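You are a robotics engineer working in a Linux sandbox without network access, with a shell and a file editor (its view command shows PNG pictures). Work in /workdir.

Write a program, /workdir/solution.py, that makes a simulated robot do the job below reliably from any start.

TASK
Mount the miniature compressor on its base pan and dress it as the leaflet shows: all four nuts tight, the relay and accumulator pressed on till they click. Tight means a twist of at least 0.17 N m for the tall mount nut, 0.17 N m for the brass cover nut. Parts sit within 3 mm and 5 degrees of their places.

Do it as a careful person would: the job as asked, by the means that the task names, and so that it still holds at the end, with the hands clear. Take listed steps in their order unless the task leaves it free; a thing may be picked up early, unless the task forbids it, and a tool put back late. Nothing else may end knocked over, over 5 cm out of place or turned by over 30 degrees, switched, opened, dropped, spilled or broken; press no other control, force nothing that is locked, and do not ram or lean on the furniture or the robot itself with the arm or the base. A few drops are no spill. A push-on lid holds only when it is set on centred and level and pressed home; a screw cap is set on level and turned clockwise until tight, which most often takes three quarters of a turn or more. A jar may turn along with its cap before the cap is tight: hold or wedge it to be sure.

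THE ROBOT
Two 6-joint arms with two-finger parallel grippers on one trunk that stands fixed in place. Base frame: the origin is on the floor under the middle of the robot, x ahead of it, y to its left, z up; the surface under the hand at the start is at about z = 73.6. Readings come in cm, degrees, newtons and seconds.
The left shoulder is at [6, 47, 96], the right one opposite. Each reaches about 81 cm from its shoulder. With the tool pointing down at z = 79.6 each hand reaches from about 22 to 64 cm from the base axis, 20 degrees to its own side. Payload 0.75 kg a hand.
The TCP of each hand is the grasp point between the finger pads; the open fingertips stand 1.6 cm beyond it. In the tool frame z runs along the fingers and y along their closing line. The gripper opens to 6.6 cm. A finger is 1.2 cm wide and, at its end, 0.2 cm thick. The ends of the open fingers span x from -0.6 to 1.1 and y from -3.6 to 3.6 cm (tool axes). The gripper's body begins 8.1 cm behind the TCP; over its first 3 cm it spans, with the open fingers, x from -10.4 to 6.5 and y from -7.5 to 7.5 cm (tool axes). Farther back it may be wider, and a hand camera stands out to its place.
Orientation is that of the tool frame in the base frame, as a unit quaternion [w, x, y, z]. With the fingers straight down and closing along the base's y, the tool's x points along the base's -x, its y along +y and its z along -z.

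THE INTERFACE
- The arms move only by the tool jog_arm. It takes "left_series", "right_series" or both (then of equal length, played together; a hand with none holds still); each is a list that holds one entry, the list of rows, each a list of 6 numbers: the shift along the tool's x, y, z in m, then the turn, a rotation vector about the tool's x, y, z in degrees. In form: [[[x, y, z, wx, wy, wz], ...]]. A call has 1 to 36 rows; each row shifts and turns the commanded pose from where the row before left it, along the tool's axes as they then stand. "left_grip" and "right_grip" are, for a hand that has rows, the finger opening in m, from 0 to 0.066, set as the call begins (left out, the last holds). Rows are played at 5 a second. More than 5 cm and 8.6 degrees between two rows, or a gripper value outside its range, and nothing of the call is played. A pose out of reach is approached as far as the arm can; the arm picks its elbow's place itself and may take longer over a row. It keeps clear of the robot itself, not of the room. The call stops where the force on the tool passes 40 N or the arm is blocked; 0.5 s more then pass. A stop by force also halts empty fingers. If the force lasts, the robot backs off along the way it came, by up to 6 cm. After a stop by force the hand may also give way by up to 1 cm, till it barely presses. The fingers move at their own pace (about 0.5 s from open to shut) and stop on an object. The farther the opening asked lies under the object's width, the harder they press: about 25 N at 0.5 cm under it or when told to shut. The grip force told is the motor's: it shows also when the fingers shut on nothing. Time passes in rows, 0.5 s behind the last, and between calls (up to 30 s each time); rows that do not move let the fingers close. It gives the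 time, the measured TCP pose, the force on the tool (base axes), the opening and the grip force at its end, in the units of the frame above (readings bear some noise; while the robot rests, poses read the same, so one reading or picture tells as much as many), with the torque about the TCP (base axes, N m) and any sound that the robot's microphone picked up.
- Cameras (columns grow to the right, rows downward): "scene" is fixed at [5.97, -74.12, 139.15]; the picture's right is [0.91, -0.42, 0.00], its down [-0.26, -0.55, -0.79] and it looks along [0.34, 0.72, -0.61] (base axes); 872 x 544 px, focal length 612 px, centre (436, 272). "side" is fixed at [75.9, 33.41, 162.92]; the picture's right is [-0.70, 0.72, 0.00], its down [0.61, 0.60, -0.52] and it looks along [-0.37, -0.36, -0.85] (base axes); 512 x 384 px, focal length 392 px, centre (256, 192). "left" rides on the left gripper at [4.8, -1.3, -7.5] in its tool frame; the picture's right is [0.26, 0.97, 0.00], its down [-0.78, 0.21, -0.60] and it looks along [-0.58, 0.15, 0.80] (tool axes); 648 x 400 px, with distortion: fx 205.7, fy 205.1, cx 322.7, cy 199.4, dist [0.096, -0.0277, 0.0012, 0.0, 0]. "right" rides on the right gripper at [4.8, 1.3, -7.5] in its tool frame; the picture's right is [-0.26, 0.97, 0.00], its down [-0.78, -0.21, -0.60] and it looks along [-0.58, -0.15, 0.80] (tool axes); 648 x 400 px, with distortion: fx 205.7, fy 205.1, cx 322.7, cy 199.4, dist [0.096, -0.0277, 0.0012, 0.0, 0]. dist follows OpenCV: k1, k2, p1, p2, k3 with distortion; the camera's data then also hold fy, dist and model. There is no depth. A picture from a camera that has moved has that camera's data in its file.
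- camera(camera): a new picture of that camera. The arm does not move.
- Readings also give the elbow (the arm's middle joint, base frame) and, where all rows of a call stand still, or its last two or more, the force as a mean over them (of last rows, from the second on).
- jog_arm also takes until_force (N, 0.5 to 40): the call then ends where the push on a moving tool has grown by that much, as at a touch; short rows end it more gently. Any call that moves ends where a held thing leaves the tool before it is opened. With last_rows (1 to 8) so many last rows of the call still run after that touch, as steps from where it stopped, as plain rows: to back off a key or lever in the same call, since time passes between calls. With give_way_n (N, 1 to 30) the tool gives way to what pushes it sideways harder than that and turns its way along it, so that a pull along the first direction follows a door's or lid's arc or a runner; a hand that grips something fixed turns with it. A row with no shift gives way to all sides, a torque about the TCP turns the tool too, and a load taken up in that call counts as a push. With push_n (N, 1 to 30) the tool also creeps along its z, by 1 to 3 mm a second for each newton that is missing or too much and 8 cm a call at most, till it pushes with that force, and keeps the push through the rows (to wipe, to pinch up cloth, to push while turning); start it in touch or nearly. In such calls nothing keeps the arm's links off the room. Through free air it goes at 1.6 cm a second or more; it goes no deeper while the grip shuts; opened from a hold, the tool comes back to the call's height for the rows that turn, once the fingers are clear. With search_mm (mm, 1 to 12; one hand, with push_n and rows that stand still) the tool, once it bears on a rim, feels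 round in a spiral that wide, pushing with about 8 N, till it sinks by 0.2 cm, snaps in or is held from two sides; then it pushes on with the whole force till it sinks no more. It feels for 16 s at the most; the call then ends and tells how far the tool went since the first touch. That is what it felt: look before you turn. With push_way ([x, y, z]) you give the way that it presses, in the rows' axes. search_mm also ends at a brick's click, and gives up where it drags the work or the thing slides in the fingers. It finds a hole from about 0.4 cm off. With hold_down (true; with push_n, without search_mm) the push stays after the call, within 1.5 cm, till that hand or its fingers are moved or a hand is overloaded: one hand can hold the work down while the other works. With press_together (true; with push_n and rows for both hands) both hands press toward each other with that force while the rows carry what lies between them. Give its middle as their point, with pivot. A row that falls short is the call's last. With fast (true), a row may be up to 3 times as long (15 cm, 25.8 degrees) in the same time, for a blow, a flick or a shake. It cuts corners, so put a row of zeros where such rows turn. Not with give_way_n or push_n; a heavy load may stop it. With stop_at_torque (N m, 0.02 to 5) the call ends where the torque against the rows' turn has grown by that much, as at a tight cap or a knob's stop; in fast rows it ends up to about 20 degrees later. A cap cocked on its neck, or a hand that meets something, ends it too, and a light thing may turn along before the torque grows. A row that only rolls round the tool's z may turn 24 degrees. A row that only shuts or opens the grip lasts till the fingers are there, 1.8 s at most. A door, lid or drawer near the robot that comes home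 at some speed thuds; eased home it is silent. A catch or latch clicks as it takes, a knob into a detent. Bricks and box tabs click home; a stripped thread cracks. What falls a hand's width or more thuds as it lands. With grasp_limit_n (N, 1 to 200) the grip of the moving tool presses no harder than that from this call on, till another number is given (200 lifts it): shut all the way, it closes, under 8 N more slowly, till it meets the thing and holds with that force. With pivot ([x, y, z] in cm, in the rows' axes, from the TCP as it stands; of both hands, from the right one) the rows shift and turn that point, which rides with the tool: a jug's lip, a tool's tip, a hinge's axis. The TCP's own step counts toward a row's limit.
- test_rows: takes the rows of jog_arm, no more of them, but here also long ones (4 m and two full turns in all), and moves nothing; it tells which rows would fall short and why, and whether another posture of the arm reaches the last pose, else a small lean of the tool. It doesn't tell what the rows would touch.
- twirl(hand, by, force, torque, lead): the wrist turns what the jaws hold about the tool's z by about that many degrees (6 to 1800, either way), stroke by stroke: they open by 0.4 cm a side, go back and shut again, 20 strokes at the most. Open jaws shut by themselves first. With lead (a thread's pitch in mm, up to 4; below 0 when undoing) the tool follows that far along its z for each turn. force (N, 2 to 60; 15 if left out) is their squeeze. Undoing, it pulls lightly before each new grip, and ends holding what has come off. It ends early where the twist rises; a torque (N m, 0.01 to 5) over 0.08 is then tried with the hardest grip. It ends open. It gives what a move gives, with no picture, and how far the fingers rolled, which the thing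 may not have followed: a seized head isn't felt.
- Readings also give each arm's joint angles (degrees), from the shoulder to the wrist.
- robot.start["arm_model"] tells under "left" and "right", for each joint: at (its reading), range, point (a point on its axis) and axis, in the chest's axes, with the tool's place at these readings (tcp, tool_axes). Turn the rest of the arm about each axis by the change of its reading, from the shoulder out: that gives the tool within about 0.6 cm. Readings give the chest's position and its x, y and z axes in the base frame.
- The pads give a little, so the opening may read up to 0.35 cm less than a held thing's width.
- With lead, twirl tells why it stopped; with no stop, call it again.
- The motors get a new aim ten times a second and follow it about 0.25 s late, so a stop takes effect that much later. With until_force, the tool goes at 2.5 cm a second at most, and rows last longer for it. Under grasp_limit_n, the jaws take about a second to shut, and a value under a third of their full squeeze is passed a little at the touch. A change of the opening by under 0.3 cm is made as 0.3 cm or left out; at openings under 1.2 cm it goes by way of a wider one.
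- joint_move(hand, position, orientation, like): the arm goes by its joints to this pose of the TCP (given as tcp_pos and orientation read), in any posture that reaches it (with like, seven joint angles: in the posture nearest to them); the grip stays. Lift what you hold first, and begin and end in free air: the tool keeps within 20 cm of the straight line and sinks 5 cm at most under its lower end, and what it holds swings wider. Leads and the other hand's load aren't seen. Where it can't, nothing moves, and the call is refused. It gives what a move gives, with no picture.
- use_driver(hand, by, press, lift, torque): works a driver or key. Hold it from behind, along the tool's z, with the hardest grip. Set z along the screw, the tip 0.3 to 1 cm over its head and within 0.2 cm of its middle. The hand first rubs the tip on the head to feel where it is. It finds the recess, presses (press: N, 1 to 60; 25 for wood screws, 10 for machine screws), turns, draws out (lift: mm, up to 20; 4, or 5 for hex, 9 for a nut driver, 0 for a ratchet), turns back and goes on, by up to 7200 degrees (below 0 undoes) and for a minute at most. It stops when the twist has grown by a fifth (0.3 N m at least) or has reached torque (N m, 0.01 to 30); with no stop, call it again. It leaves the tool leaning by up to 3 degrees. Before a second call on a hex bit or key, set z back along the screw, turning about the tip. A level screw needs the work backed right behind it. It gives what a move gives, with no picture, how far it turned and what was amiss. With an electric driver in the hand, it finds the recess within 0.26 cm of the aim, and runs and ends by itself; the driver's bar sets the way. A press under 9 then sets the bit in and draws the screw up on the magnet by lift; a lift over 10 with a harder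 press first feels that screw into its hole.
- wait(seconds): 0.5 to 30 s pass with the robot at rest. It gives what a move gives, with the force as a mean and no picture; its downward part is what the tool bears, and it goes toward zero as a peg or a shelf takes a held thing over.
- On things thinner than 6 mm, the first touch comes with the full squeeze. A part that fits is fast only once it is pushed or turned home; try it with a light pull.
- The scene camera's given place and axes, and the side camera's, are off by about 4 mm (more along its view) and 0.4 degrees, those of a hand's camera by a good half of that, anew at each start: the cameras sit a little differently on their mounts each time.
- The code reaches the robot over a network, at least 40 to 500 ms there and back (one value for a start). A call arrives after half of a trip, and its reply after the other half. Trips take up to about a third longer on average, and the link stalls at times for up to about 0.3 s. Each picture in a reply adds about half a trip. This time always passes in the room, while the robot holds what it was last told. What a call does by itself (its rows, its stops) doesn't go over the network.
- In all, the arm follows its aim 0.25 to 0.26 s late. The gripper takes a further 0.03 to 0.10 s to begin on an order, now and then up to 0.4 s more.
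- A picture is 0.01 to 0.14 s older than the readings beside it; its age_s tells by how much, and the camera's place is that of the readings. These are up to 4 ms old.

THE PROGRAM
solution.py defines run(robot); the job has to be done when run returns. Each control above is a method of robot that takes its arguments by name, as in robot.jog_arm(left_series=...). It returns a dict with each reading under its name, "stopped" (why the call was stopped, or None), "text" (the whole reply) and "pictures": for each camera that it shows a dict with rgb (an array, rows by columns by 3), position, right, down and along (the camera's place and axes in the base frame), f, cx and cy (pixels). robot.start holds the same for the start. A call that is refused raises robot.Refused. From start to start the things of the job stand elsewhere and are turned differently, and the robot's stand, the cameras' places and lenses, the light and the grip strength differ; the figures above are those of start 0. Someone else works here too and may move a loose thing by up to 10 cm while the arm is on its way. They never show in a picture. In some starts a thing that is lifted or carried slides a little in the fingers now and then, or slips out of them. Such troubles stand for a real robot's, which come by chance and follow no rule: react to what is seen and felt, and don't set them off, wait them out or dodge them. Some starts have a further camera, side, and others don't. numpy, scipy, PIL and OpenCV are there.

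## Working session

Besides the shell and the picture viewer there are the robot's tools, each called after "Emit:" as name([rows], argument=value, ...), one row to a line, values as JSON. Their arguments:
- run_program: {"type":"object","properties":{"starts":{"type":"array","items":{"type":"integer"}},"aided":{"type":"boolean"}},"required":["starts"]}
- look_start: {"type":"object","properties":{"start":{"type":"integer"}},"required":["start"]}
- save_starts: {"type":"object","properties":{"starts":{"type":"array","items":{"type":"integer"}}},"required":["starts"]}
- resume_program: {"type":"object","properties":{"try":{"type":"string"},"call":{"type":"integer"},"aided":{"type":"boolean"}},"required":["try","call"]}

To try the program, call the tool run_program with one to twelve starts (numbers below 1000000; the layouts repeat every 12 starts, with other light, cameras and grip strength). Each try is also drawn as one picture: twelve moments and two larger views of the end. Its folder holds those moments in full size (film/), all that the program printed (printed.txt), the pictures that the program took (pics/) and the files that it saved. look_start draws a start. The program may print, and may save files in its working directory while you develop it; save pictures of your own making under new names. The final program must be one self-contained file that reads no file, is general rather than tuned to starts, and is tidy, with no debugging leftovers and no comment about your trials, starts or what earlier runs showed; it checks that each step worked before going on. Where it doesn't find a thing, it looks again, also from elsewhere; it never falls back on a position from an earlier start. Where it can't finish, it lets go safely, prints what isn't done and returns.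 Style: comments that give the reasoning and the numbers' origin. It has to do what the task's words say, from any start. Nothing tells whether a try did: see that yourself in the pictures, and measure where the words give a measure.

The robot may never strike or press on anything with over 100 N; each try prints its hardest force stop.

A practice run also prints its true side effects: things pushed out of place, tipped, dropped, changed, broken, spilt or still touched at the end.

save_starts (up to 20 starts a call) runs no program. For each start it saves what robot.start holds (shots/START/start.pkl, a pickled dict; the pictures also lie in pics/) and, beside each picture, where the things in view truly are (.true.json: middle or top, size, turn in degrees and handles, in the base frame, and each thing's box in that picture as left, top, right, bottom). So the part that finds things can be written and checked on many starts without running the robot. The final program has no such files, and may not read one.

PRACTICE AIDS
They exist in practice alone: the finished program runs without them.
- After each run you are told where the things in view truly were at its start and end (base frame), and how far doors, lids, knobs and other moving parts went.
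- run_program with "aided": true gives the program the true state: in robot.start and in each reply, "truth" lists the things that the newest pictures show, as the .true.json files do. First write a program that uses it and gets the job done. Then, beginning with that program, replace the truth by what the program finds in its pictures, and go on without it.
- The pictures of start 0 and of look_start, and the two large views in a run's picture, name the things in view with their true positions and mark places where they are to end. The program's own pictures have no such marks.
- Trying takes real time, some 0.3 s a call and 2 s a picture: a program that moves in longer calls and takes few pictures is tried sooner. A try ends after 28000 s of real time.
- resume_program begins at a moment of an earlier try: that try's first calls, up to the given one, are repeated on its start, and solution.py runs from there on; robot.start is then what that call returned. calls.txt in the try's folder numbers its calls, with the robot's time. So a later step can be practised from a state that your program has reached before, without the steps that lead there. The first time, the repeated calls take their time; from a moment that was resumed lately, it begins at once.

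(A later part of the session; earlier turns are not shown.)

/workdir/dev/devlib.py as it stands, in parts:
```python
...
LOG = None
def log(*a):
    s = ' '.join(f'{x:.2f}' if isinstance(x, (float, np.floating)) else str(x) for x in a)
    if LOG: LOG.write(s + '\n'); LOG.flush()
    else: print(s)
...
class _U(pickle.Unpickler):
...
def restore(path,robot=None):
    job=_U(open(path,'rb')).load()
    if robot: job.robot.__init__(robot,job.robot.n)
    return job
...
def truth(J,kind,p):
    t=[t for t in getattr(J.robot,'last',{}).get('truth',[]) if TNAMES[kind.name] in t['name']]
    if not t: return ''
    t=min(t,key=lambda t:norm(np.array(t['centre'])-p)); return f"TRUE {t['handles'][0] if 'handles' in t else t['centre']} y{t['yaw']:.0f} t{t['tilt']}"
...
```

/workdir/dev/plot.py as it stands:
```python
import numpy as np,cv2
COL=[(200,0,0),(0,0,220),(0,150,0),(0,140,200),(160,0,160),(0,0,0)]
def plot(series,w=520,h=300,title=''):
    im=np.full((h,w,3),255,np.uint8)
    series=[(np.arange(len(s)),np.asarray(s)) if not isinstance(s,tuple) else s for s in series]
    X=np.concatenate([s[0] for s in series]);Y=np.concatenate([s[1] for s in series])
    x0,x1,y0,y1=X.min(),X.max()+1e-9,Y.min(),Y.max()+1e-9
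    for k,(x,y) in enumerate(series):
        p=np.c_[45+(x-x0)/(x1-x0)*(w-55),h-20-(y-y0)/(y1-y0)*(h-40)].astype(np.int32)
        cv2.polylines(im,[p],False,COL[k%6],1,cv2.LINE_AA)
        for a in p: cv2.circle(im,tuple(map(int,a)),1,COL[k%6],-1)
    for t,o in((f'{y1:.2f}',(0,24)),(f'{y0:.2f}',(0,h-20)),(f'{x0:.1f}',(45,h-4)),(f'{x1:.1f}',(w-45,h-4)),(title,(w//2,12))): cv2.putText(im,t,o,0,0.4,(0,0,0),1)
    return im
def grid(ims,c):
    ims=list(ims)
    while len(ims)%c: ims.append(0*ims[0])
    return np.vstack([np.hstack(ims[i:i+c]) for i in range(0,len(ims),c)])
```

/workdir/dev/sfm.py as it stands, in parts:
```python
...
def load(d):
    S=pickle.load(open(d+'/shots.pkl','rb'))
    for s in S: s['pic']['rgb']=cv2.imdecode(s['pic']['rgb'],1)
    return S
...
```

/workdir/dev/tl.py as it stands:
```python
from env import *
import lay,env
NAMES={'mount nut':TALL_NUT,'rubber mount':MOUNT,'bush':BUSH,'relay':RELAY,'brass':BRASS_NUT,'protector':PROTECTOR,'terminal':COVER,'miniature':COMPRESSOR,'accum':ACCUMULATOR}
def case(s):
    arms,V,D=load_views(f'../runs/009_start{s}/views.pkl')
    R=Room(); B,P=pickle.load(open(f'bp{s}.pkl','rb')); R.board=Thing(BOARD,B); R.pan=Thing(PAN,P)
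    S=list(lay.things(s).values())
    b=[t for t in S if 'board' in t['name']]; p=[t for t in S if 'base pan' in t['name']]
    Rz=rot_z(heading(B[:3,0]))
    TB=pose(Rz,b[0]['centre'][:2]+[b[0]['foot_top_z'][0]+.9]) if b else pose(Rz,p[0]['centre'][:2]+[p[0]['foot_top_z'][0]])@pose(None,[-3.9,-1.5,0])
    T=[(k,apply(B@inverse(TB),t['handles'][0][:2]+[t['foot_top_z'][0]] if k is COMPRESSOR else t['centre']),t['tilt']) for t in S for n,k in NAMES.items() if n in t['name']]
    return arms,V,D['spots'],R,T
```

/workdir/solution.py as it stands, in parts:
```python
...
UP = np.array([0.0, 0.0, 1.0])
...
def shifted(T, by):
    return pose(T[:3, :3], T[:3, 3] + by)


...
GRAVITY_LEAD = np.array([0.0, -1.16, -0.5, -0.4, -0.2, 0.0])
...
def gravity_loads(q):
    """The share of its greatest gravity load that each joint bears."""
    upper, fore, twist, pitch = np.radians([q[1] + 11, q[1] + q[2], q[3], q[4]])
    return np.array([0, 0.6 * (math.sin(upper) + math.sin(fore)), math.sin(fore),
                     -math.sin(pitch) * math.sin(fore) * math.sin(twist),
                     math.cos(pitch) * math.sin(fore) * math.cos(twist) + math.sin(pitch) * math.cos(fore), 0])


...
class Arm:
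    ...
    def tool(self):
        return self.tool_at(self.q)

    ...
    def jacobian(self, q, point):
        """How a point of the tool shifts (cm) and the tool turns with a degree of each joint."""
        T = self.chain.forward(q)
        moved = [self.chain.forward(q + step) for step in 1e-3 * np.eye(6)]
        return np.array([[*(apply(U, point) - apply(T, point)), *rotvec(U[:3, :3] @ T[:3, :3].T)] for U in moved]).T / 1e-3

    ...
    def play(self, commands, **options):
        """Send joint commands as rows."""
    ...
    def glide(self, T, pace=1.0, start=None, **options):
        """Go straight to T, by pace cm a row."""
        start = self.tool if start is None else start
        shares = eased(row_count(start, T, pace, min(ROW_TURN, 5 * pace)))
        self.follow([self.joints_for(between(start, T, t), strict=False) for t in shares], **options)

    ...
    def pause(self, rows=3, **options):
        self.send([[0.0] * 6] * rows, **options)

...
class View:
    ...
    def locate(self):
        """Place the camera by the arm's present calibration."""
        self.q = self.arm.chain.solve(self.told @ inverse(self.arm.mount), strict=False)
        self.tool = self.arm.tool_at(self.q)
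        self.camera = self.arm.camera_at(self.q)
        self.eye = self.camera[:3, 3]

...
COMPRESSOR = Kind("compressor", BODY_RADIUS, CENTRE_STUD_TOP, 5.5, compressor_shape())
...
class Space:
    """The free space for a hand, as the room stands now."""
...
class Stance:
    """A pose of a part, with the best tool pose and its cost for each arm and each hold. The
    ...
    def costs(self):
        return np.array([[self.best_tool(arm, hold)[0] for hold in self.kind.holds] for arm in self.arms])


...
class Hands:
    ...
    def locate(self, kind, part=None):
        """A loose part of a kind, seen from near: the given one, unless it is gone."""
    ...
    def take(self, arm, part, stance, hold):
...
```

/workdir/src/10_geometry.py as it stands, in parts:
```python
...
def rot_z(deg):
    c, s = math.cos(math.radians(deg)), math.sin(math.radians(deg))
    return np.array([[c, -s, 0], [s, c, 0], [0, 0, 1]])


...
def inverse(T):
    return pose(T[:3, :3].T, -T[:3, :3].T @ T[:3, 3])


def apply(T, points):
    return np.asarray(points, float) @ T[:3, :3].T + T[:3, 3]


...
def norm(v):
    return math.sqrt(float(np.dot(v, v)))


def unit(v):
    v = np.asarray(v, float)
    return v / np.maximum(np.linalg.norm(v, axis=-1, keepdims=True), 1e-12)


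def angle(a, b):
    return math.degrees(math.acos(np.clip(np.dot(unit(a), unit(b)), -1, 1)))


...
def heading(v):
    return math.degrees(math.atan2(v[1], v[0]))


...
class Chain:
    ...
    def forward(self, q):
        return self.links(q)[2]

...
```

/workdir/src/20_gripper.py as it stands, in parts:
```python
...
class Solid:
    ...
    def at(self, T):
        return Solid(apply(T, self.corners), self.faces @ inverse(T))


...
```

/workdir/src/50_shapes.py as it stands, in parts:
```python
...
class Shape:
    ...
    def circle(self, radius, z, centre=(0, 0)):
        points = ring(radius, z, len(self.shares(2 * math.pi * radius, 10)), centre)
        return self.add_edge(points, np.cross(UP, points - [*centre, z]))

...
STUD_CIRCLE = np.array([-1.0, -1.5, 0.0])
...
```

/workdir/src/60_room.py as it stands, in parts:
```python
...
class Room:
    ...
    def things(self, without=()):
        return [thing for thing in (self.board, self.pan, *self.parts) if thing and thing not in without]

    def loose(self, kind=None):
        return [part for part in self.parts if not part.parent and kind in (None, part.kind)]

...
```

```bash
cd /workdir; awk 'NR%8==1' /tmp/mon.txt; cat > sm <<'E'
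#!/bin/bash
# sm RUN: troubles per start
for d in /workdir/runs/$1_start*; do echo "== $(basename $d) $(grep -c MOUNTED $d/log.txt) mounted, $(grep -c WATCHDOG $d/log.txt) wd, $(grep -c '^LEG' $d/log.txt) legs"; /workdir/lg $(basename $d) | awk '/^# /{n=$2} /TROUBLE|trouble over|REFUSED|stuck|confirm|Error/{print n, $0} /^# .*(passed its limit|blocked|thud|crack|out of reach)/{print}' | cut -c1-${W:-200}; done
E
chmod +x sm; ./sm 029
```

```text
03:36:08 24 846.57 3141 0.45
03:44:08 21 1046.76 2951 0.27
03:52:09 18 919.195 3017 0.12
04:00:09 12 585.07 3245 0.06
04:08:10 3 144.57 3547 0.00
== 029_start0 5 mounted, 5 wd, 10 legs
458 TROUBLE the right hand does not get to its grip
474 TROUBLE the right hand does not get to its grip
490 TROUBLE the right hand does not get to its grip
== 029_start10 9 mounted, 4 wd, 14 legs
483  stuck [-0.02 -0.04 0.86] [-2.2 0.1 6. ] TRUE [40.4, -9.3, 86.2] y-154 t0
556  stuck [0.03 0.01 0.3 ] [-0.4 -0.6 6.8] TRUE [45.2, -11.8, 88.0] y-8 t0
623  stuck [ 0.16 -0.02 0.68] [-0.4 -0.7 10.1] TRUE [46.0, -8.9, 88.4] y75 t0
643  confirm [0.01 0.01 0.34] 2.76 0.47 40.08 snap70
697  stuck [0.06 0.08 0.51] [0.6 1.3 7.3] TRUE [45.6, -10.3, 88.8] y63 t1
== 029_start3 3 mounted, 3 wd, 7 legs
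# 360 j r 22 726.10 [65.73, -36.67, 83.32] F [-9.3, -2.3, -6.1] w 5.70 32.70 stopped in row 7 (right hand): the force on the tool passed its limit at 40 N (the readings are from after the stop); the c
365  trouble over the seat the right hand was stopped on its way
365 TROUBLE the right hand was stopped on its way
# 367 j r 17 737.30 [62.97, -36.09, 80.54] F [-8.0, -1.9, -3.8] w 5.70 33.20 stopped in row 6 (right hand): the arm was blocked; the commanded pose is now the measured one | stops so far: 2, the harde
# 370 j r 8 742.90 [62.23, -36.21, 82.66] F [1.5, 0.7, -5.1] w 5.70 32.70 stopped in row 8 (right hand): the arm was blocked; the commanded pose is now the measured one | stops so far: 3, the hardest 
371 TROUBLE the right hand was stopped on its way
# 457 j r 18 939.60 [57.53, -33.88, 84.15] F [1.6, 0.5, -4.6] w 5.73 32.60 stopped in row 5 (right hand): the arm was blocked; the commanded pose is now the measured one | stops so far: 4, the hardest
461  trouble over the seat the right hand was stopped on its way
461 TROUBLE the right hand was stopped on its way
== 029_start4 9 mounted, 1 wd, 13 legs
422  stuck [0.03 0. 0.83] [-4.5 -6. 7. ] TRUE [43.4, -15.3, 85.7] y107 t0
== 029_start6 0 mounted, 0 wd, 2 legs
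179 TROUBLE the fingers cannot get at the rubber mount
187 TROUBLE the fingers cannot get at the rubber mount
195 TROUBLE the fingers cannot get at the rubber mount
== 029_start7 9 mounted, 3 wd, 11 legs
360  stuck [-0.05 -0.03 0.26] [1.5 1.2 6. ] TRUE [48.7, -16.4, 87.6] y-81 t1
== 029_start8 4 mounted, 1 wd, 9 legs
483 TROUBLE the accumulator cannot be pressed from above
492 TROUBLE the accumulator cannot be pressed from above
501 TROUBLE the accumulator cannot be pressed from above
== 029_start9 9 mounted, 2 wd, 13 legs
395  stuck [0.01 0.01 0.82] [-2.2 0.4 7. ] TRUE [32.5, -4.6, 86.0] y133 t1
478  stuck [-0.13 0.13 0.66] [ 2.1 -3.3 8.7] TRUE [37.3, -2.5, 88.2] y59 t0
```

```bash
cd /workdir && ./lg 029_start0 446 458 | cut -c1-170; echo; ./lg 029_start3 345 371 | cut -c1-230;  ./lg 029_start3 452 461 | cut -c1-200
```

```text
# 447 j r 34 879.50 [42.16, -44.07, 77.65] F [1.5, -0.1, 2.1] w 6.57 0.00 
# 449 j r 15 883.20 [44.41, -42.01, 77.74] F [-3.8, -0.6, 0.0] w 6.57 0.10 
INSPECT protector [ 42.13 -41.45 74.44] [0.34 0.26 0.08] 90.64 0.47 39.45 snap46 TRUE [42.5, -41.7, 74.4] y-10 t90
LEG protector [ 42.13 -41.45 74.44] right [-0.77 0. -0.64] stop [ 43.95 -34.18 75.4 ] [ 0.01 -0. 1. ] cpu 59.43
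# 451 j r 4 {'right_grip': 0.030} 885.60 [44.46, -41.99, 77.74] F [-0.7, 0.1, 1.6] w 3.08 0.10 
# 452 j r 36 893.40 [41.23, -43.8, 78.68] F [-0.2, -0.4, 1.2] w 3.08 0.00 
# 453 j r 23 898.60 [42.06, -45.41, 78.56] F [-0.8, -0.1, 1.8] w 3.08 0.00 
 refit protector [ 0. 0.03 -0. ] [-0. 0. 0.3] 0.48 73 snap47
# 455 j r 5 900.30 [42.5, -44.8, 77.1] F [-2.6, 0.4, 2.7] w 3.08 0.10 
# 456 j r 7 902.30 [43.54, -44.94, 76.42] F [-13.3, -1.6, 35.3] w 3.08 0.10 
 WATCHDOG [ 1.37 1.94 0.51 0.55 0.08 -4.37] [-0.01 -0.28 0.14 0.17 -0.09 -0.12]
# 457 joint_move r 0 903.10 [43.57, -44.95, 76.42] F [-10.9, -1.1, 33.9] w 3.08 0.00 
# 458 j r 6 904.90 [41.92, -44.94, 78.38] F [3.9, -0.3, -3.9] w 3.08 0.00 
TROUBLE the right hand does not get to its grip

# 345 j r 4 {'right_grip': 0.066} 700.70 [65.64, -32.37, 89.77] F [7.3, 1.3, -2.0] w 6.59 0.10 
# 346 j r 26 706.60 [65.97, -37.87, 89.47] F [-7.4, -0.6, -0.9] w 6.59 0.10 
 refit compressor [-0.01 -0. 0. ] [-0.01 -0. 0.17] 0.61 212 snap34
# 348 j r 8 709.00 [66.47, -37.86, 85.19] F [-6.0, -0.8, 1.2] w 6.59 0.20 
# 349 j r 1 709.80 [66.67, -37.57, 85.25] F [-4.0, -0.5, 1.4] w 6.59 0.00 
# 350 j r 12 712.80 [67.93, -37.04, 80.92] F [-7.1, -1.3, 1.1] w 6.59 0.10 
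# 351 j r 4 714.10 [67.83, -37.04, 80.82] F [-6.4, -0.6, 0.8] w 6.59 0.00 
# 352 j r 3 715.30 [67.7, -36.98, 80.7] F [-6.3, -0.3, 0.9] w 6.59 0.10 
# 353 j r 1 716.10 [67.71, -37.15, 80.6] F [-6.6, -1.0, 0.3] w 6.59 0.00 
 take miss [-0.02 0.06 -0. ]
# 354 j r 4 {'grasp_limit_n': 200, 'right_grip': 0.0} 717.70 [67.72, -37.23, 80.59] F [-6.2, -0.6, 2.0] w 5.70 32.50 
# 355 j r 6 719.50 [67.53, -37.28, 81.04] F [10.5, 1.6, -12.6] w 5.70 33.60 
# 356 j r 6 721.20 [67.41, -37.43, 81.67] F [13.3, 0.9, -14.5] w 5.70 32.60 
# 357 j r 4 722.60 [67.31, -37.35, 81.86] F [24.4, 2.7, -15.4] w 5.70 33.10 
# 358 j r 4 724.00 [67.18, -37.42, 82.03] F [19.8, 1.8, -16.9] w 5.70 33.00 
 refit compressor [-0. -0. -0.01] [-0.03 0.07 0.11] 0.54 220 snap35
 hold False [ 66.73 -37.14 75.16] 3.72 TRUE [67.2, -37.3, 80.9] y-81 t3
# 360 j r 22 726.10 [65.73, -36.67, 83.32] F [-9.3, -2.3, -6.1] w 5.70 32.70 stopped in row 7 (right hand): the force on the tool passed its limit at 40 N (the readings are from after the stop); the commanded pose is now the measu
# 361 joint_move r 0 726.90 [65.87, -36.81, 83.49] F [1.4, 0.7, -5.9] w 5.70 33.30 stops so far: 1, the hardest at 40 N
# 362 j r 10 729.40 [65.78, -36.79, 86.03] F [15.9, 3.0, -10.1] w 5.70 33.20 | stops so far: 1, the hardest at 40 N
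# 363 j r 5 731.00 [65.59, -36.89, 86.63] F [15.0, 1.6, -13.0] w 5.70 33.10 | stops so far: 1, the hardest at 40 N
# 364 j r 4 732.40 [65.57, -36.87, 86.86] F [20.9, 3.0, -14.0] w 5.70 33.20 | stops so far: 1, the hardest at 40 N
# 365 j r 4 733.80 [65.6, -36.86, 87.48] F [19.0, 2.5, -13.0] w 5.70 33.00 | stops so far: 1, the hardest at 40 N
 trouble over the seat the right hand was stopped on its way
TROUBLE the right hand was stopped on its way
# 366 j r 6 735.60 [65.6, -36.86, 87.48] F [19.5, 1.9, -14.0] w 5.70 33.20 | stops so far: 1, the hardest at 40 N
# 367 j r 17 737.30 [62.97, -36.09, 80.54] F [-8.0, -1.9, -3.8] w 5.70 33.20 stopped in row 6 (right hand): the arm was blocked; the commanded pose is now the measured one | stops so far: 2, the hardest at 40 N | stopped in row 6 
# 368 joint_move r 0 738.10 [63.03, -36.08, 80.53] F [2.8, 0.1, -5.8] w 5.70 33.20 stops so far: 2, the hardest at 40 N
# 369 j r 11 740.90 [62.51, -36.2, 81.57] F [21.1, 4.2, -15.8] w 5.70 32.90 | stops so far: 2, the hardest at 40 N
# 370 j r 8 742.90 [62.23, -36.21, 82.66] F [1.5, 0.7, -5.1] w 5.70 32.70 stopped in row 8 (right hand): the arm was blocked; the commanded pose is now the measured one | stops so far: 3, the hardest at 40 N | stopped in row 8 (ri
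# 371 joint_move r 0 743.70 [62.32, -36.2, 82.66] F [5.0, 0.6, -7.9] w 5.70 33.40 stops so far: 3, the hardest at 40 N
TROUBLE the right hand was stopped on its way
# 452 j r 6 933.30 [58.68, -33.48, 80.81] F [9.6, 1.9, -13.2] w 5.73 33.10 | stops so far: 3, the hardest at 40 N
# 453 j r 6 935.10 [58.5, -33.57, 81.37] F [13.5, 3.0, -14.7] w 5.73 33.20 | stops so far: 3, the hardest at 40 N
# 454 j r 4 936.50 [58.36, -33.63, 81.72] F [16.7, 4.3, -16.7] w 5.73 32.70 | stops so far: 3, the hardest at 40 N
# 455 j r 4 937.90 [58.33, -33.66, 81.84] F [25.5, 6.7, -16.2] w 5.73 32.80 | stops so far: 3, the hardest at 40 N
 refit compressor [-0.01 -0. -0.11] [ 0.07 -0.15 -0.37] 0.55 255 snap40
 hold False [ 57.63 -33.53 75.17] 3.46 TRUE [58.0, -33.6, 81.0] y-112 t3
# 457 j r 18 939.60 [57.53, -33.88, 84.15] F [1.6, 0.5, -4.6] w 5.73 32.60 stopped in row 5 (right hand): the arm was blocked; the commanded pose is now the measured one | stops so far: 4, the hardest
# 458 joint_move r 0 940.40 [57.55, -33.87, 84.13] F [1.9, 1.0, -7.1] w 5.73 32.90 stops so far: 4, the hardest at 40 N
# 459 j r 11 943.20 [57.3, -34.06, 85.94] F [14.6, 2.5, -13.4] w 5.73 32.90 | stops so far: 4, the hardest at 40 N
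# 460 j r 7 945.20 [57.21, -34.07, 87.38] F [20.3, 4.5, -13.1] w 5.73 33.00 | stops so far: 4, the hardest at 40 N
# 461 j r 4 946.50 [57.45, -34.02, 88.41] F [18.5, 4.6, -12.0] w 5.73 33.20 | stops so far: 4, the hardest at 40 N
 trouble over the seat the right hand was stopped on its way
TROUBLE the right hand was stopped on its way
GAVE UP the right hand was stopped on its way
```

```bash
cd /workdir && cat > mx <<'E'
#!/bin/bash
# mx FILE: build an experiment
cd /workdir; cat src/*.py dev/devlib.py $1 > solution.py; python3 -c "import solution"
E
chmod +x mx; cat > dev/x1.py <<'E'
def run(robot):
    global LOG; LOG=open('log.txt','w')
    J=restore('/workdir/runs/029_start3/ck_46.pkl',robot)
    arm=J.arms[1]
    C=J.locate(COMPRESSOR)
    st=Stance(COMPRESSOR,C.T,Space(J.room,[C]),J.arms)
    hold=COMPRESSOR.holds[st.costs[1].argmin()]
    def show(s):
        Jc=arm.jacobian(arm.q,np.zeros(3))
        tau=np.degrees(Jc[:3].T@arm.force)/100+Jc[3:].T@arm.moment
        print(s,arm.tool[:3,3],'q',arm.q[[1,2,4]],'lead',(arm.command-arm.q-GRAVITY_LEAD*gravity_loads(arm.q))[[1,2,4]],'tau',tau[[1,2,4]],truth(J,COMPRESSOR,C.at))
    lift=arm.lift; arm.lift=lambda h:None
    J.take(arm,C,st,hold); show('taken')
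    T=arm.tool
    for h in (1,2,3):
        arm.glide(shifted(T,h*UP),0.5,shifted(T,(h-1)*UP),free=False); show(f'up{h}')
    for i in range(3):
        arm.pause(10); show('wait')
    for i in range(3):
        arm.play([arm.command+[0,0,-1,0,1,0]]*3); show('elbow')
    for i in range(3):
        arm.play([arm.command+[0,-1,1,0,0,0]]*3); show('in')
    for i in range(10):
        arm.play([arm.command+k*np.array([0,-1,1,0,0,0]) for k in (1,2,3)]); show('in3')
E
./mx dev/x1.py
```

```text
(no output)
```

Emit:
resume_program(try="029_start3", call=46, aided=true)

```text
start 3: the program ran to its end; ended at 170 s after 44 calls; force stops 1, the hardest at 40 N; side effects: mini compressor is still touched; picture: runs/030_start3/film.png
truly, at the start (base frame, cm): miniature compressor middle [69.2, -36.8, 79.8], turned -81.0 degrees; black rubber mount middle [39.2, 6.7, 74.8], turned 12.0 degrees; red rubber bush middle [64.9, 20.8, 74.3], turned -120.0 degrees; black rubber mount middle [64.3, 28.8, 74.4], turned 26.0 degrees; red rubber bush middle [56.4, 29.8, 74.2], turned 6.0 degrees; black rubber mount middle [50.5, 23.6, 74.8], turned -147.0 degrees; red rubber bush middle [50.0, 15.8, 74.7], turned -161.0 degrees; overload protector middle [55.9, -43.2, 74.9], turned 159.0 degrees; round terminal cover middle [38.6, -22.2, 75.2], turned 119.0 degrees; tall mount nut middle [36.3, 11.6, 75.2], turned 79.0 degrees; tall mount nut middle [38.5, 25.8, 75.2], turned -38.0 degrees; tall mount nut middle [43.2, 14.0, 75.2], turned 173.0 degrees; suction accumulator middle [42.7, -50.6, 74.6], turned -86.0 degrees; blue start relay middle [33.1, 23.1, 74.1], turned -38.0 degrees; brass cover nut middle [38.1, -29.0, 73.8], turned -77.0 degrees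; beige kit board middle [52.7, -8.3, 74.2], turned -84.0 degrees
truly, at the end (base frame, cm): miniature compressor middle [59.2, -38.3, 82.6], turned -81.0 degrees; black rubber mount middle [39.2, 6.7, 74.8], turned 12.0 degrees; red rubber bush middle [64.9, 20.8, 74.3], turned -120.0 degrees; black rubber mount middle [64.3, 28.8, 74.4], turned 26.0 degrees; red rubber bush middle [56.4, 29.8, 74.2], turned 6.0 degrees; black rubber mount middle [50.5, 23.6, 74.8], turned -147.0 degrees; red rubber bush middle [50.0, 15.8, 74.7], turned -161.0 degrees; overload protector middle [55.3, -43.1, 74.9], turned 157.0 degrees; round terminal cover middle [38.6, -22.2, 75.2], turned 119.0 degrees; tall mount nut middle [36.3, 11.6, 75.2], turned 79.0 degrees; tall mount nut middle [38.5, 25.8, 75.2], turned -38.0 degrees; tall mount nut middle [43.2, 14.0, 75.2], turned 173.0 degrees; suction accumulator middle [42.7, -50.6, 74.6], turned -86.0 degrees; blue start relay middle [33.1, 23.1, 74.1], turned -38.0 degrees; brass cover nut middle [38.1, -29.0, 73.8], turned -77.0 degrees; folded work shirt middle [63.7, -64.3, 73.9], turned -85.0 degrees
y-81 t2
wait [ 67.48 -36.91  81.1 ] q [53.12 54.31 54.68] lead [-4.67 -0.51 -0.16] tau [ 6.72  0.46 -2.3 ] TRUE [67.6, -37.0, 80.1] y-81 t2
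wait [ 67.48 -36.91  81.1 ] q [53.12 54.31 54.68] lead [-4.67 -0.51 -0.16] tau [ 6.19  0.09 -2.4 ] TRUE [67.6, -37.0, 80.1] y-81 t2
wait [ 67.48 -36.91  81.1 ] q [53.12 54.31 54.68] lead [-4.67 -0.51 -0.16] tau [ 6.2   0.13 -2.38] TRUE [67.6, -37.0, 80.1] y-81 t2
elbow [ 67.55 -36.89  81.46] q [53.11 53.58 55.52] lead [-4.66 -0.78 -0.01] tau [ 7.    1.12 -1.92] TRUE [67.7, -37.0, 80.4] y-81 t2
elbow [ 67.62 -36.9   81.89] q [53.05 52.82 56.46] lead [-4.6  -1.02  0.05] tau [ 7.07  1.11 -1.96] TRUE [67.7, -37.0, 80.9] y-81 t2
elbow [ 67.71 -36.89  82.28] q [53.09 51.93 57.41] lead [-4.64 -1.13  0.1 ] tau [ 6.46  0.6  -2.24] TRUE [67.8, -37.0, 81.2] y-81 t2
in [ 67.7  -36.89  82.28] q [53.07 51.99 57.39] lead [-5.61 -0.18  0.13] tau [ 5.59 -2.32 -4.54] TRUE [67.8, -37.0, 81.2] y-81 t2
in [ 67.25 -36.97  81.54] q [53.07 53.29 56.9 ] lead [-0.89 -0.11 -0.23] tau [ 2.77  0.48 -0.66] TRUE [67.4, -37.1, 80.5] y-81 t3
in [ 66.89 -37.03  81.08] q [53.03 54.15 56.78] lead [-1.85  0.03 -0.11] tau [ 3.67  0.08 -1.43] TRUE [67.0, -37.1, 80.0] y-81 t4
in3 [ 65.96 -37.15  80.48] q [52.3  56.51 56.67] lead [-4.13  0.66  0.  ] tau [ 1.09 -4.68 -4.55] TRUE [66.0, -37.3, 79.4] y-81 t0
in3 [ 65.08 -37.29  80.47] q [50.85 59.21 56.35] lead [-5.69  0.96  0.31] tau [ 0.55 -7.47 -6.7 ] TRUE [65.1, -37.4, 79.4] y-81 t0
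in3 [ 64.57 -37.38  80.43] q [50.16 60.52 56.41] lead [-0.85 -0.12 -0.63] tau [2.9  1.91 0.45] TRUE [64.6, -37.5, 79.4] y-81 t0
in3 [ 63.72 -37.53  80.42] q [48.8  63.07 56.04] lead [-2.5   0.32 -0.25] tau [ 2.64 -1.46 -2.23] TRUE [63.8, -37.6, 79.4] y-81 t0
in3 [ 62.78 -37.67  80.42] q [47.54 65.39 56.14] lead [-4.25  1.   -0.36] tau [ 1.91 -4.43 -4.31] TRUE [62.8, -37.8, 79.4] y-81 t0
in3 [ 61.8  -37.84  80.38] q [46.17 68.   55.95] lead [-5.9   1.39 -0.18] tau [ 0.07 -7.5  -6.05] TRUE [61.8, -37.9, 79.4] y-81 t0
in3 [ 60.99 -37.97  80.34] q [44.86 70.56 55.16] lead [-0.8  -0.16 -0.18] tau [ 2.29  0.23 -0.48] TRUE [61.1, -38.1, 79.5] y-81 t0
in3 [ 59.88 -38.12  80.48] q [43.14 73.49 54.88] lead [-2.09 -0.09  0.1 ] tau [ 3.94 -0.12 -1.52] TRUE [60.0, -38.2, 79.6] y-81 t0
in3 [ 58.78 -38.31  81.78] q [39.98 76.72 55.04] lead [-1.95 -0.32 -0.06] tau [ 3.34 -0.31 -1.36] TRUE [58.9, -38.4, 80.9] y-81 t0
in3 [ 57.92 -38.46  83.16] q [36.91 79.53 54.95] lead [-1.92 -0.13  0.03] tau [ 3.32 -0.56 -1.61] TRUE [58.0, -38.5, 82.3] y-81 t0
```

```bash
cd /workdir && cat > dev/x1.py <<'E'
def run(robot):
    global LOG; LOG=open('log.txt','w')
    J=restore('/workdir/runs/029_start3/ck_46.pkl',robot)
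    arm=J.arms[1]
    C=J.locate(COMPRESSOR)
    st=Stance(COMPRESSOR,C.T,Space(J.room,[C]),J.arms)
    c=st.costs[1]+[0 if abs(angle(h[:3,2],-UP)-50)<2 else 99 for h in COMPRESSOR.holds]
    hold=COMPRESSOR.holds[c.argmin()]
    def tau(q):
        T=arm.chain.forward(q); o=rot_z(q[0])[:,0]
        return 6.1*math.sin(math.radians(q[1]+11))+3.4*math.sin(math.radians(q[1]+q[2]))+0.85*T[:3,2]@o+0.045*(T[:3,3]-arm.chain.shoulder)@o
    def show(s):
        print(s,round(norm((arm.tool[:3,3]-arm.chain.shoulder)[:2]),1),round(arm.tool[2,3],1),'q',arm.q[[1,2]].round(1),'lead',(arm.command-arm.q-GRAVITY_LEAD*gravity_loads(arm.q))[[1,2]].round(1),'tau',round(tau(arm.q),1),'STOP'*arm.stopped)
    lift=arm.lift; arm.lift=lambda h:None
    J.take(arm,C,st,hold); show('taken')
    T=arm.tool; out=unit((T[:3,3]-arm.chain.shoulder)*[1,1,0]); r0=norm((T[:3,3]-arm.chain.shoulder)[:2])
    for h in (1,2):
        arm.glide(shifted(T,h*UP),0.5,shifted(T,(h-1)*UP),free=False); show(f'up{h}')
    arm.glide(shifted(T,2*UP-4*out),0.5,free=False); show('in')
    arm.glide(shifted(T,7*UP-4*out),0.5,free=False); show('in')
    for r in (62,64,66,68,70,72,74):
        arm.glide(shifted(T,6*UP+(r-r0)*out),0.5,free=False); show(f'out')
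        arm.pause(15); show(f' wait')
        arm.glide(shifted(T,7.5*UP+(r-r0-0.5)*out),0.5,free=False); show(f' up')
    print(truth(J,COMPRESSOR,C.at))
E
./mx dev/x1.py; cd dev; cat dry.py; cat env.py
```

```text
from tl import *
import sys,traceback
class Dry(Job):
    def __init__(self,arms,R):
        self.arms,self.room,self.sighted=arms,R,None; self.legs=[]; self.looks=0; self.placed={}
        for a in arms: a.q=PARK.copy(); a.held=None; a.opening=6.6
    def go(self,arm,way,**o): arm.q=way[-1]
    def look_round(self,centre,subject=None,count=3,distance=15.,arm=None):
        for a in self.arms: a.look=lambda:None; a.set_opening=lambda o,a=a:setattr(a,'opening',o)
        v=super().look_round(centre,subject,count,distance,arm); self.looks+=len(v)
        if len(v)<count: self.legs.append(f'FEW{len(v)}')
    def inspect(self,p): self.look_round(apply(p.T,p.kind.middle),p,4,11.5+1.5*p.kind.span); return True
    def sight(self,arm,parent):
        if self.sighted!=(arm,parent): self.look_round(apply(parent.T, STUD_CIRCLE + 5 * UP if parent is self.room.pan else 7 * UP), None, 4, 18, arm); self.sighted=arm,parent
    def take_stock(self,r=()): pass
    def take(self,arm,part,st,hold):
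        c,tool=st.best_tool(arm,hold); arm.opening=opening_for(part.kind,hold); self.travel(arm,backed_off(tool,part.kind.standoff))
        arm.held,arm.hold=part,inverse(tool)@part.T; arm.q=arm.joints_for(shifted(tool,2*UP),False); arm.opening=part.kind.width(hold)
        self.legs.append(f'{part.kind.name.split()[-1][:3] if part.kind is not BRASS_NUT else "bra"}:{arm.hand[0]}{angle(tool[:3,2],-UP):.0f}'+(f'({c:.0f})' if c>2.5 else ''))
    def set_down(self,arm,st):
        c,tool=st.best_tool(arm,arm.hold,10); self.travel(arm,shifted(tool,st.rise*UP)); p=arm.held; p.T=tool@arm.hold; arm.held=None
        arm.q=arm.joints_for(backed_off(tool,p.kind.standoff),False); self.legs[-1]+=f'>{angle(tool[:3,2],-UP):.0f}'+('L' if abs(p.T[2,2])<.5 else '')+(f'({c:.0f})' if c>2.5 else '')
    def draw_pan(self,arm,handle,way):
        c,tool=self.pan_grip(arm,handle,way); B=inverse(self.room.board.T)@self.room.workplace
        self.legs.append(f'[DRAW {c:.1f} {arm.hand[0]} {handle.round()} lean{angle(tool[:3,2],-UP):.0f} {abs(tool[:3,1]@unit(way)):.1f} asl{angle(way[:2],(arm.chain.shoulder-tool[:3,3])[:2]):.0f}-> {B[:2,3].round(1)} {rotvec(B)[2]:.0f}]'); self.room.pan.T=self.room.workplace
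    def mount(self,step):
        room=self.room; parent = room.pan if step.on_pan else next(part for part in room.parts if part.kind is COMPRESSOR)
        arm=self.fetch(step,parent); p=arm.held; self.set_down(arm,self.goal(step,p,parent)); p.parent=parent; self.legs[-1]+='!'
env.LOG=open('/tmp/dry.txt','w')
for s in map(int,sys.argv[1:]):
    arms,V,sp,R,T=case(s); R0=env._U(open(f'room{s}.pkl','rb')).load(); R.clutter=R0.clutter; t=time.process_time()
    for k,p,tilt in T:
        m=min((m for m in R0.parts if m.kind is k),key=lambda m:norm(m.at-p))
        if norm(m.at-p)>0.8 or abs(angle(m.axis,UP)-tilt)>8 or tilt==0 and k is not COMPRESSOR: m=Thing(k.shape,pose(R.board.T[:3,:3]@rot_z(77*s)@rot_y(tilt),p),k)
        m.parent=None; R.parts.append(m)
    for k,(n,*_) in KIT.items():
        for m in R0.parts:
            if m.kind is k and len(R.loose(k))<n and all(norm(m.at-o.at)>2 for o in R.parts): m.parent=None; R.parts.append(m)
    J=Dry(arms,R)
    try:
        J.bring_pan_near()
        for st in STEPS: J.mount(st)
    except Trouble as e: J.legs.append('TROUBLE '+str(e)+' '+'/'.join(f.name for f in traceback.extract_tb(e.__traceback__)))
    print(f'L{s} cpu {time.process_time()-t:.0f} legs {len(J.legs)} looks {J.looks}',' '.join(J.legs),flush=True)
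import glob as _g, json
for _f in sorted(_g.glob('/workdir/src/*.py'))+['/workdir/dev/devlib.py']: exec(compile(open(_f).read(),_f,'exec'))
from plot import plot, grid
import glob
def show(ims,c=None,name='a'):
    cv2.imwrite(f'/workdir/v/{name}.png', grid(ims,c) if c else ims)
def view_from(J,path,opening):
    j=json.load(open('/workdir/runs/'+path+'.json')); j['rgb']=cv2.imread('/workdir/runs/'+path+'.png')[...,::-1]
    a=J.arms['right' in path]; a.opening=opening
    u,_,vt=np.linalg.svd(np.column_stack([j["right"],j["down"],j["along"]]))
    return View(a,j,pose(u@vt,j['position']))
```

Emit:
resume_program(try="029_start3", call=46, aided=true)

```text
start 3: the program ran to its end; ended at 201 s after 42 calls; force stops 0; side effects: mini compressor is still touched; picture: runs/031_start3/film.png
truly, at the start (base frame, cm): miniature compressor middle [69.2, -36.8, 79.8], turned -81.0 degrees; black rubber mount middle [39.2, 6.7, 74.8], turned 12.0 degrees; red rubber bush middle [64.9, 20.8, 74.3], turned -120.0 degrees; black rubber mount middle [64.3, 28.8, 74.4], turned 26.0 degrees; red rubber bush middle [56.4, 29.8, 74.2], turned 6.0 degrees; black rubber mount middle [50.5, 23.6, 74.8], turned -147.0 degrees; red rubber bush middle [50.0, 15.8, 74.7], turned -161.0 degrees; overload protector middle [55.9, -43.2, 74.9], turned 159.0 degrees; round terminal cover middle [38.6, -22.2, 75.2], turned 119.0 degrees; tall mount nut middle [36.3, 11.6, 75.2], turned 79.0 degrees; tall mount nut middle [38.5, 25.8, 75.2], turned -38.0 degrees; tall mount nut middle [43.2, 14.0, 75.2], turned 173.0 degrees; suction accumulator middle [42.7, -50.6, 74.6], turned -86.0 degrees; blue start relay middle [33.1, 23.1, 74.1], turned -38.0 degrees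; brass cover nut middle [38.1, -29.0, 73.8], turned -77.0 degrees; beige kit board middle [52.7, -8.3, 74.2], turned -84.0 degrees
truly, at the end (base frame, cm): miniature compressor middle [77.6, -36.3, 89.0], turned -83.0 degrees; black rubber mount middle [39.2, 6.7, 74.8], turned 12.0 degrees; red rubber bush middle [64.9, 20.8, 74.3], turned -120.0 degrees; black rubber mount middle [64.3, 28.8, 74.4], turned 26.0 degrees; red rubber bush middle [56.4, 29.8, 74.2], turned 6.0 degrees; black rubber mount middle [50.5, 23.6, 74.8], turned -147.0 degrees; red rubber bush middle [50.0, 15.8, 74.7], turned -161.0 degrees; overload protector middle [55.9, -43.2, 74.9], turned 159.0 degrees; round terminal cover middle [38.6, -22.2, 75.2], turned 119.0 degrees; tall mount nut middle [36.3, 11.6, 75.2], turned 79.0 degrees; tall mount nut middle [38.5, 25.8, 75.2], turned -38.0 degrees; tall mount nut middle [43.2, 14.0, 75.2], turned 173.0 degrees; suction accumulator middle [42.7, -50.6, 74.6], turned -86.0 degrees; blue start relay middle [33.1, 23.1, 74.1], turned -38.0 degrees; brass cover nut middle [38.1, -29.0, 73.8], turned -77.0 degrees; blue work shirt middle [103.0, -44.0, 76.5], its own corners (two of the hem, then the upper outer ends) [[104.5, -29.9, 73.2], [105.8, -52.1, 73.2], [109.5, -44.1, 73.2], [101.2, -35.4, 77.0]], the middle of its top edge [107.5, -40.0, 75.6], 15% lying open
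taken 61.9 79.9 q [52.9 70.3] lead [ 1.  -0.4] tau 11.4 
up1 61.9 79.9 q [52.8 70.2] lead [-3.3 -0.2] tau 11.4 
up2 61.6 79.9 q [52.4 70.8] lead [-4.1  0.1] tau 11.3 
in 57.6 79.9 q [46.  84.1] lead [-4.2  0.3] tau 10.5 
in 58.0 87.0 q [38.3 83.4] lead [-2.1 -0.8] tau 10.4 
out 61.9 85.6 q [46.9 69.8] lead [ 0.1 -0.8] tau 11.3 
 wait 61.9 85.6 q [47.  69.7] lead [ 0.1 -0.8] tau 11.3 
 up 60.8 84.3 q [47.  71.7] lead [-5.1  0.1] tau 11.1 
out 64.0 85.6 q [51.  61.7] lead [ 0.2 -0.7] tau 11.7 
 wait 64.0 85.6 q [51.  61.6] lead [ 0.2 -0.7] tau 11.7 
 up 62.7 84.0 q [51.1 64. ] lead [-5.2 -0.1] tau 11.5 
out 65.9 85.6 q [55.6 52.5] lead [ 0.3 -1.1] tau 12.1 
 wait 65.9 85.6 q [55.6 52.6] lead [ 0.3 -1.1] tau 12.1 
 up 64.8 84.0 q [55.6 54.8] lead [-5.1 -0. ] tau 11.9 
out 67.9 85.7 q [62.2 39.2] lead [-0.2 -0. ] tau 12.5 
 wait 67.9 85.7 q [62.2 39.2] lead [-0.2 -0. ] tau 12.5 
 up 66.8 83.1 q [62.2 43.3] lead [-5.9  0.1] tau 12.4 
out 69.7 85.7 q [71.5 20.4] lead [  5.  -10.3] tau 12.9 
 wait 69.7 85.7 q [71.3 20.7] lead [  5.2 -10.7] tau 12.9 
 up 69.0 84.4 q [71.3 22.5] lead [-5.5  1.7] tau 12.8 
out 70.5 89.1 q [71.7 14.6] lead [ 2.1 -4.6] tau 13.0 
 wait 70.5 89.1 q [71.7 14.7] lead [ 2.1 -4.6] tau 13.0 
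 up 69.8 87.1 q [72.9 14.8] lead [ 2.3 -4.8] tau 12.9 
out 69.9 84.9 q [71.8 21.2] lead [  4.9 -11.2] tau 12.9 
 wait 69.9 84.9 q [71.8 21.2] lead [  4.9 -11.2] tau 12.9 
 up 70.2 89.1 q [73.1 11.2] lead [-0.6 -1.2] tau 12.9 
TRUE [76.3, -36.5, 88.7] y-83 t2
```

```bash
cd /workdir/dev && cat tl.py | head -20; cat > t10.py <<'E'
from tl import *
ims=[]
for s in range(12):
    R=env._U(open(f'room{s}.pkl','rb')).load(); sh=np.array([[6,47],[6,-47]])
    C=R.loose(COMPRESSOR)[0]; seat=apply(R.pan.T,STUD_CIRCLE)
    print(s,'board',R.board.at[:2].round(1),round(heading(R.board.T[:3,0])),'pan',apply(inverse(R.board.T),R.pan.at)[:2].round(1),'C',apply(inverse(R.board.T),C.at)[:2].round(1),round(norm(C.at[:2]-sh[1]),1),'seat',np.linalg.norm(seat[:2]-sh,axis=1).round(1))
    if s in (1,2,3,5,6,11):
        im=np.full((560,480,3),255,np.uint8); P=lambda p:(int(240-p[1]*4.2),int(420-p[0]*4.2))
        for t in R.things():
            for p in apply(t.T,t.shape.skin): cv2.circle(im,P(p),1,(0,0,0) if not t.kind else (0,0,200),-1)
        for p in R.clutter: cv2.circle(im,P(p),1,(0,160,0),-1)
        for c in sh:
            for r in (56,65): cv2.circle(im,P(c),int(r*4.2),(255,150,0))
        cv2.putText(im,str(s),(5,20),0,0.7,(0,0,0)); ims.append(im[:380])
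show(ims,3)
E
python3 t10.py
```

```text
from env import *
import lay,env
NAMES={'mount nut':TALL_NUT,'rubber mount':MOUNT,'bush':BUSH,'relay':RELAY,'brass':BRASS_NUT,'protector':PROTECTOR,'terminal':COVER,'miniature':COMPRESSOR,'accum':ACCUMULATOR}
def case(s):
    arms,V,D=load_views(f'../runs/009_start{s}/views.pkl')
    R=Room(); B,P=pickle.load(open(f'bp{s}.pkl','rb')); R.board=Thing(BOARD,B); R.pan=Thing(PAN,P)
    S=list(lay.things(s).values())
    b=[t for t in S if 'board' in t['name']]; p=[t for t in S if 'base pan' in t['name']]
    Rz=rot_z(heading(B[:3,0]))
    TB=pose(Rz,b[0]['centre'][:2]+[b[0]['foot_top_z'][0]+.9]) if b else pose(Rz,p[0]['centre'][:2]+[p[0]['foot_top_z'][0]])@pose(None,[-3.9,-1.5,0])
    T=[(k,apply(B@inverse(TB),t['handles'][0][:2]+[t['foot_top_z'][0]] if k is COMPRESSOR else t['centre']),t['tilt']) for t in S for n,k in NAMES.items() if n in t['name']]
    return arms,V,D['spots'],R,TTraceback (most recent call last):
  File "/workdir/dev/t10.py", line 5, in <module>
    C=R.loose(COMPRESSOR)[0]; seat=apply(R.pan.T,STUD_CIRCLE)
      ~~~~~~~^^^^^^^^^^^^
  File "/workdir/src/60_room.py", line 19, in loose
    return [part for part in self.parts if not part.parent and kind in (None, part.kind)]
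                                               ^^^^^^^^^^^
AttributeError: 'Thing' object has no attribute 'parent'
```

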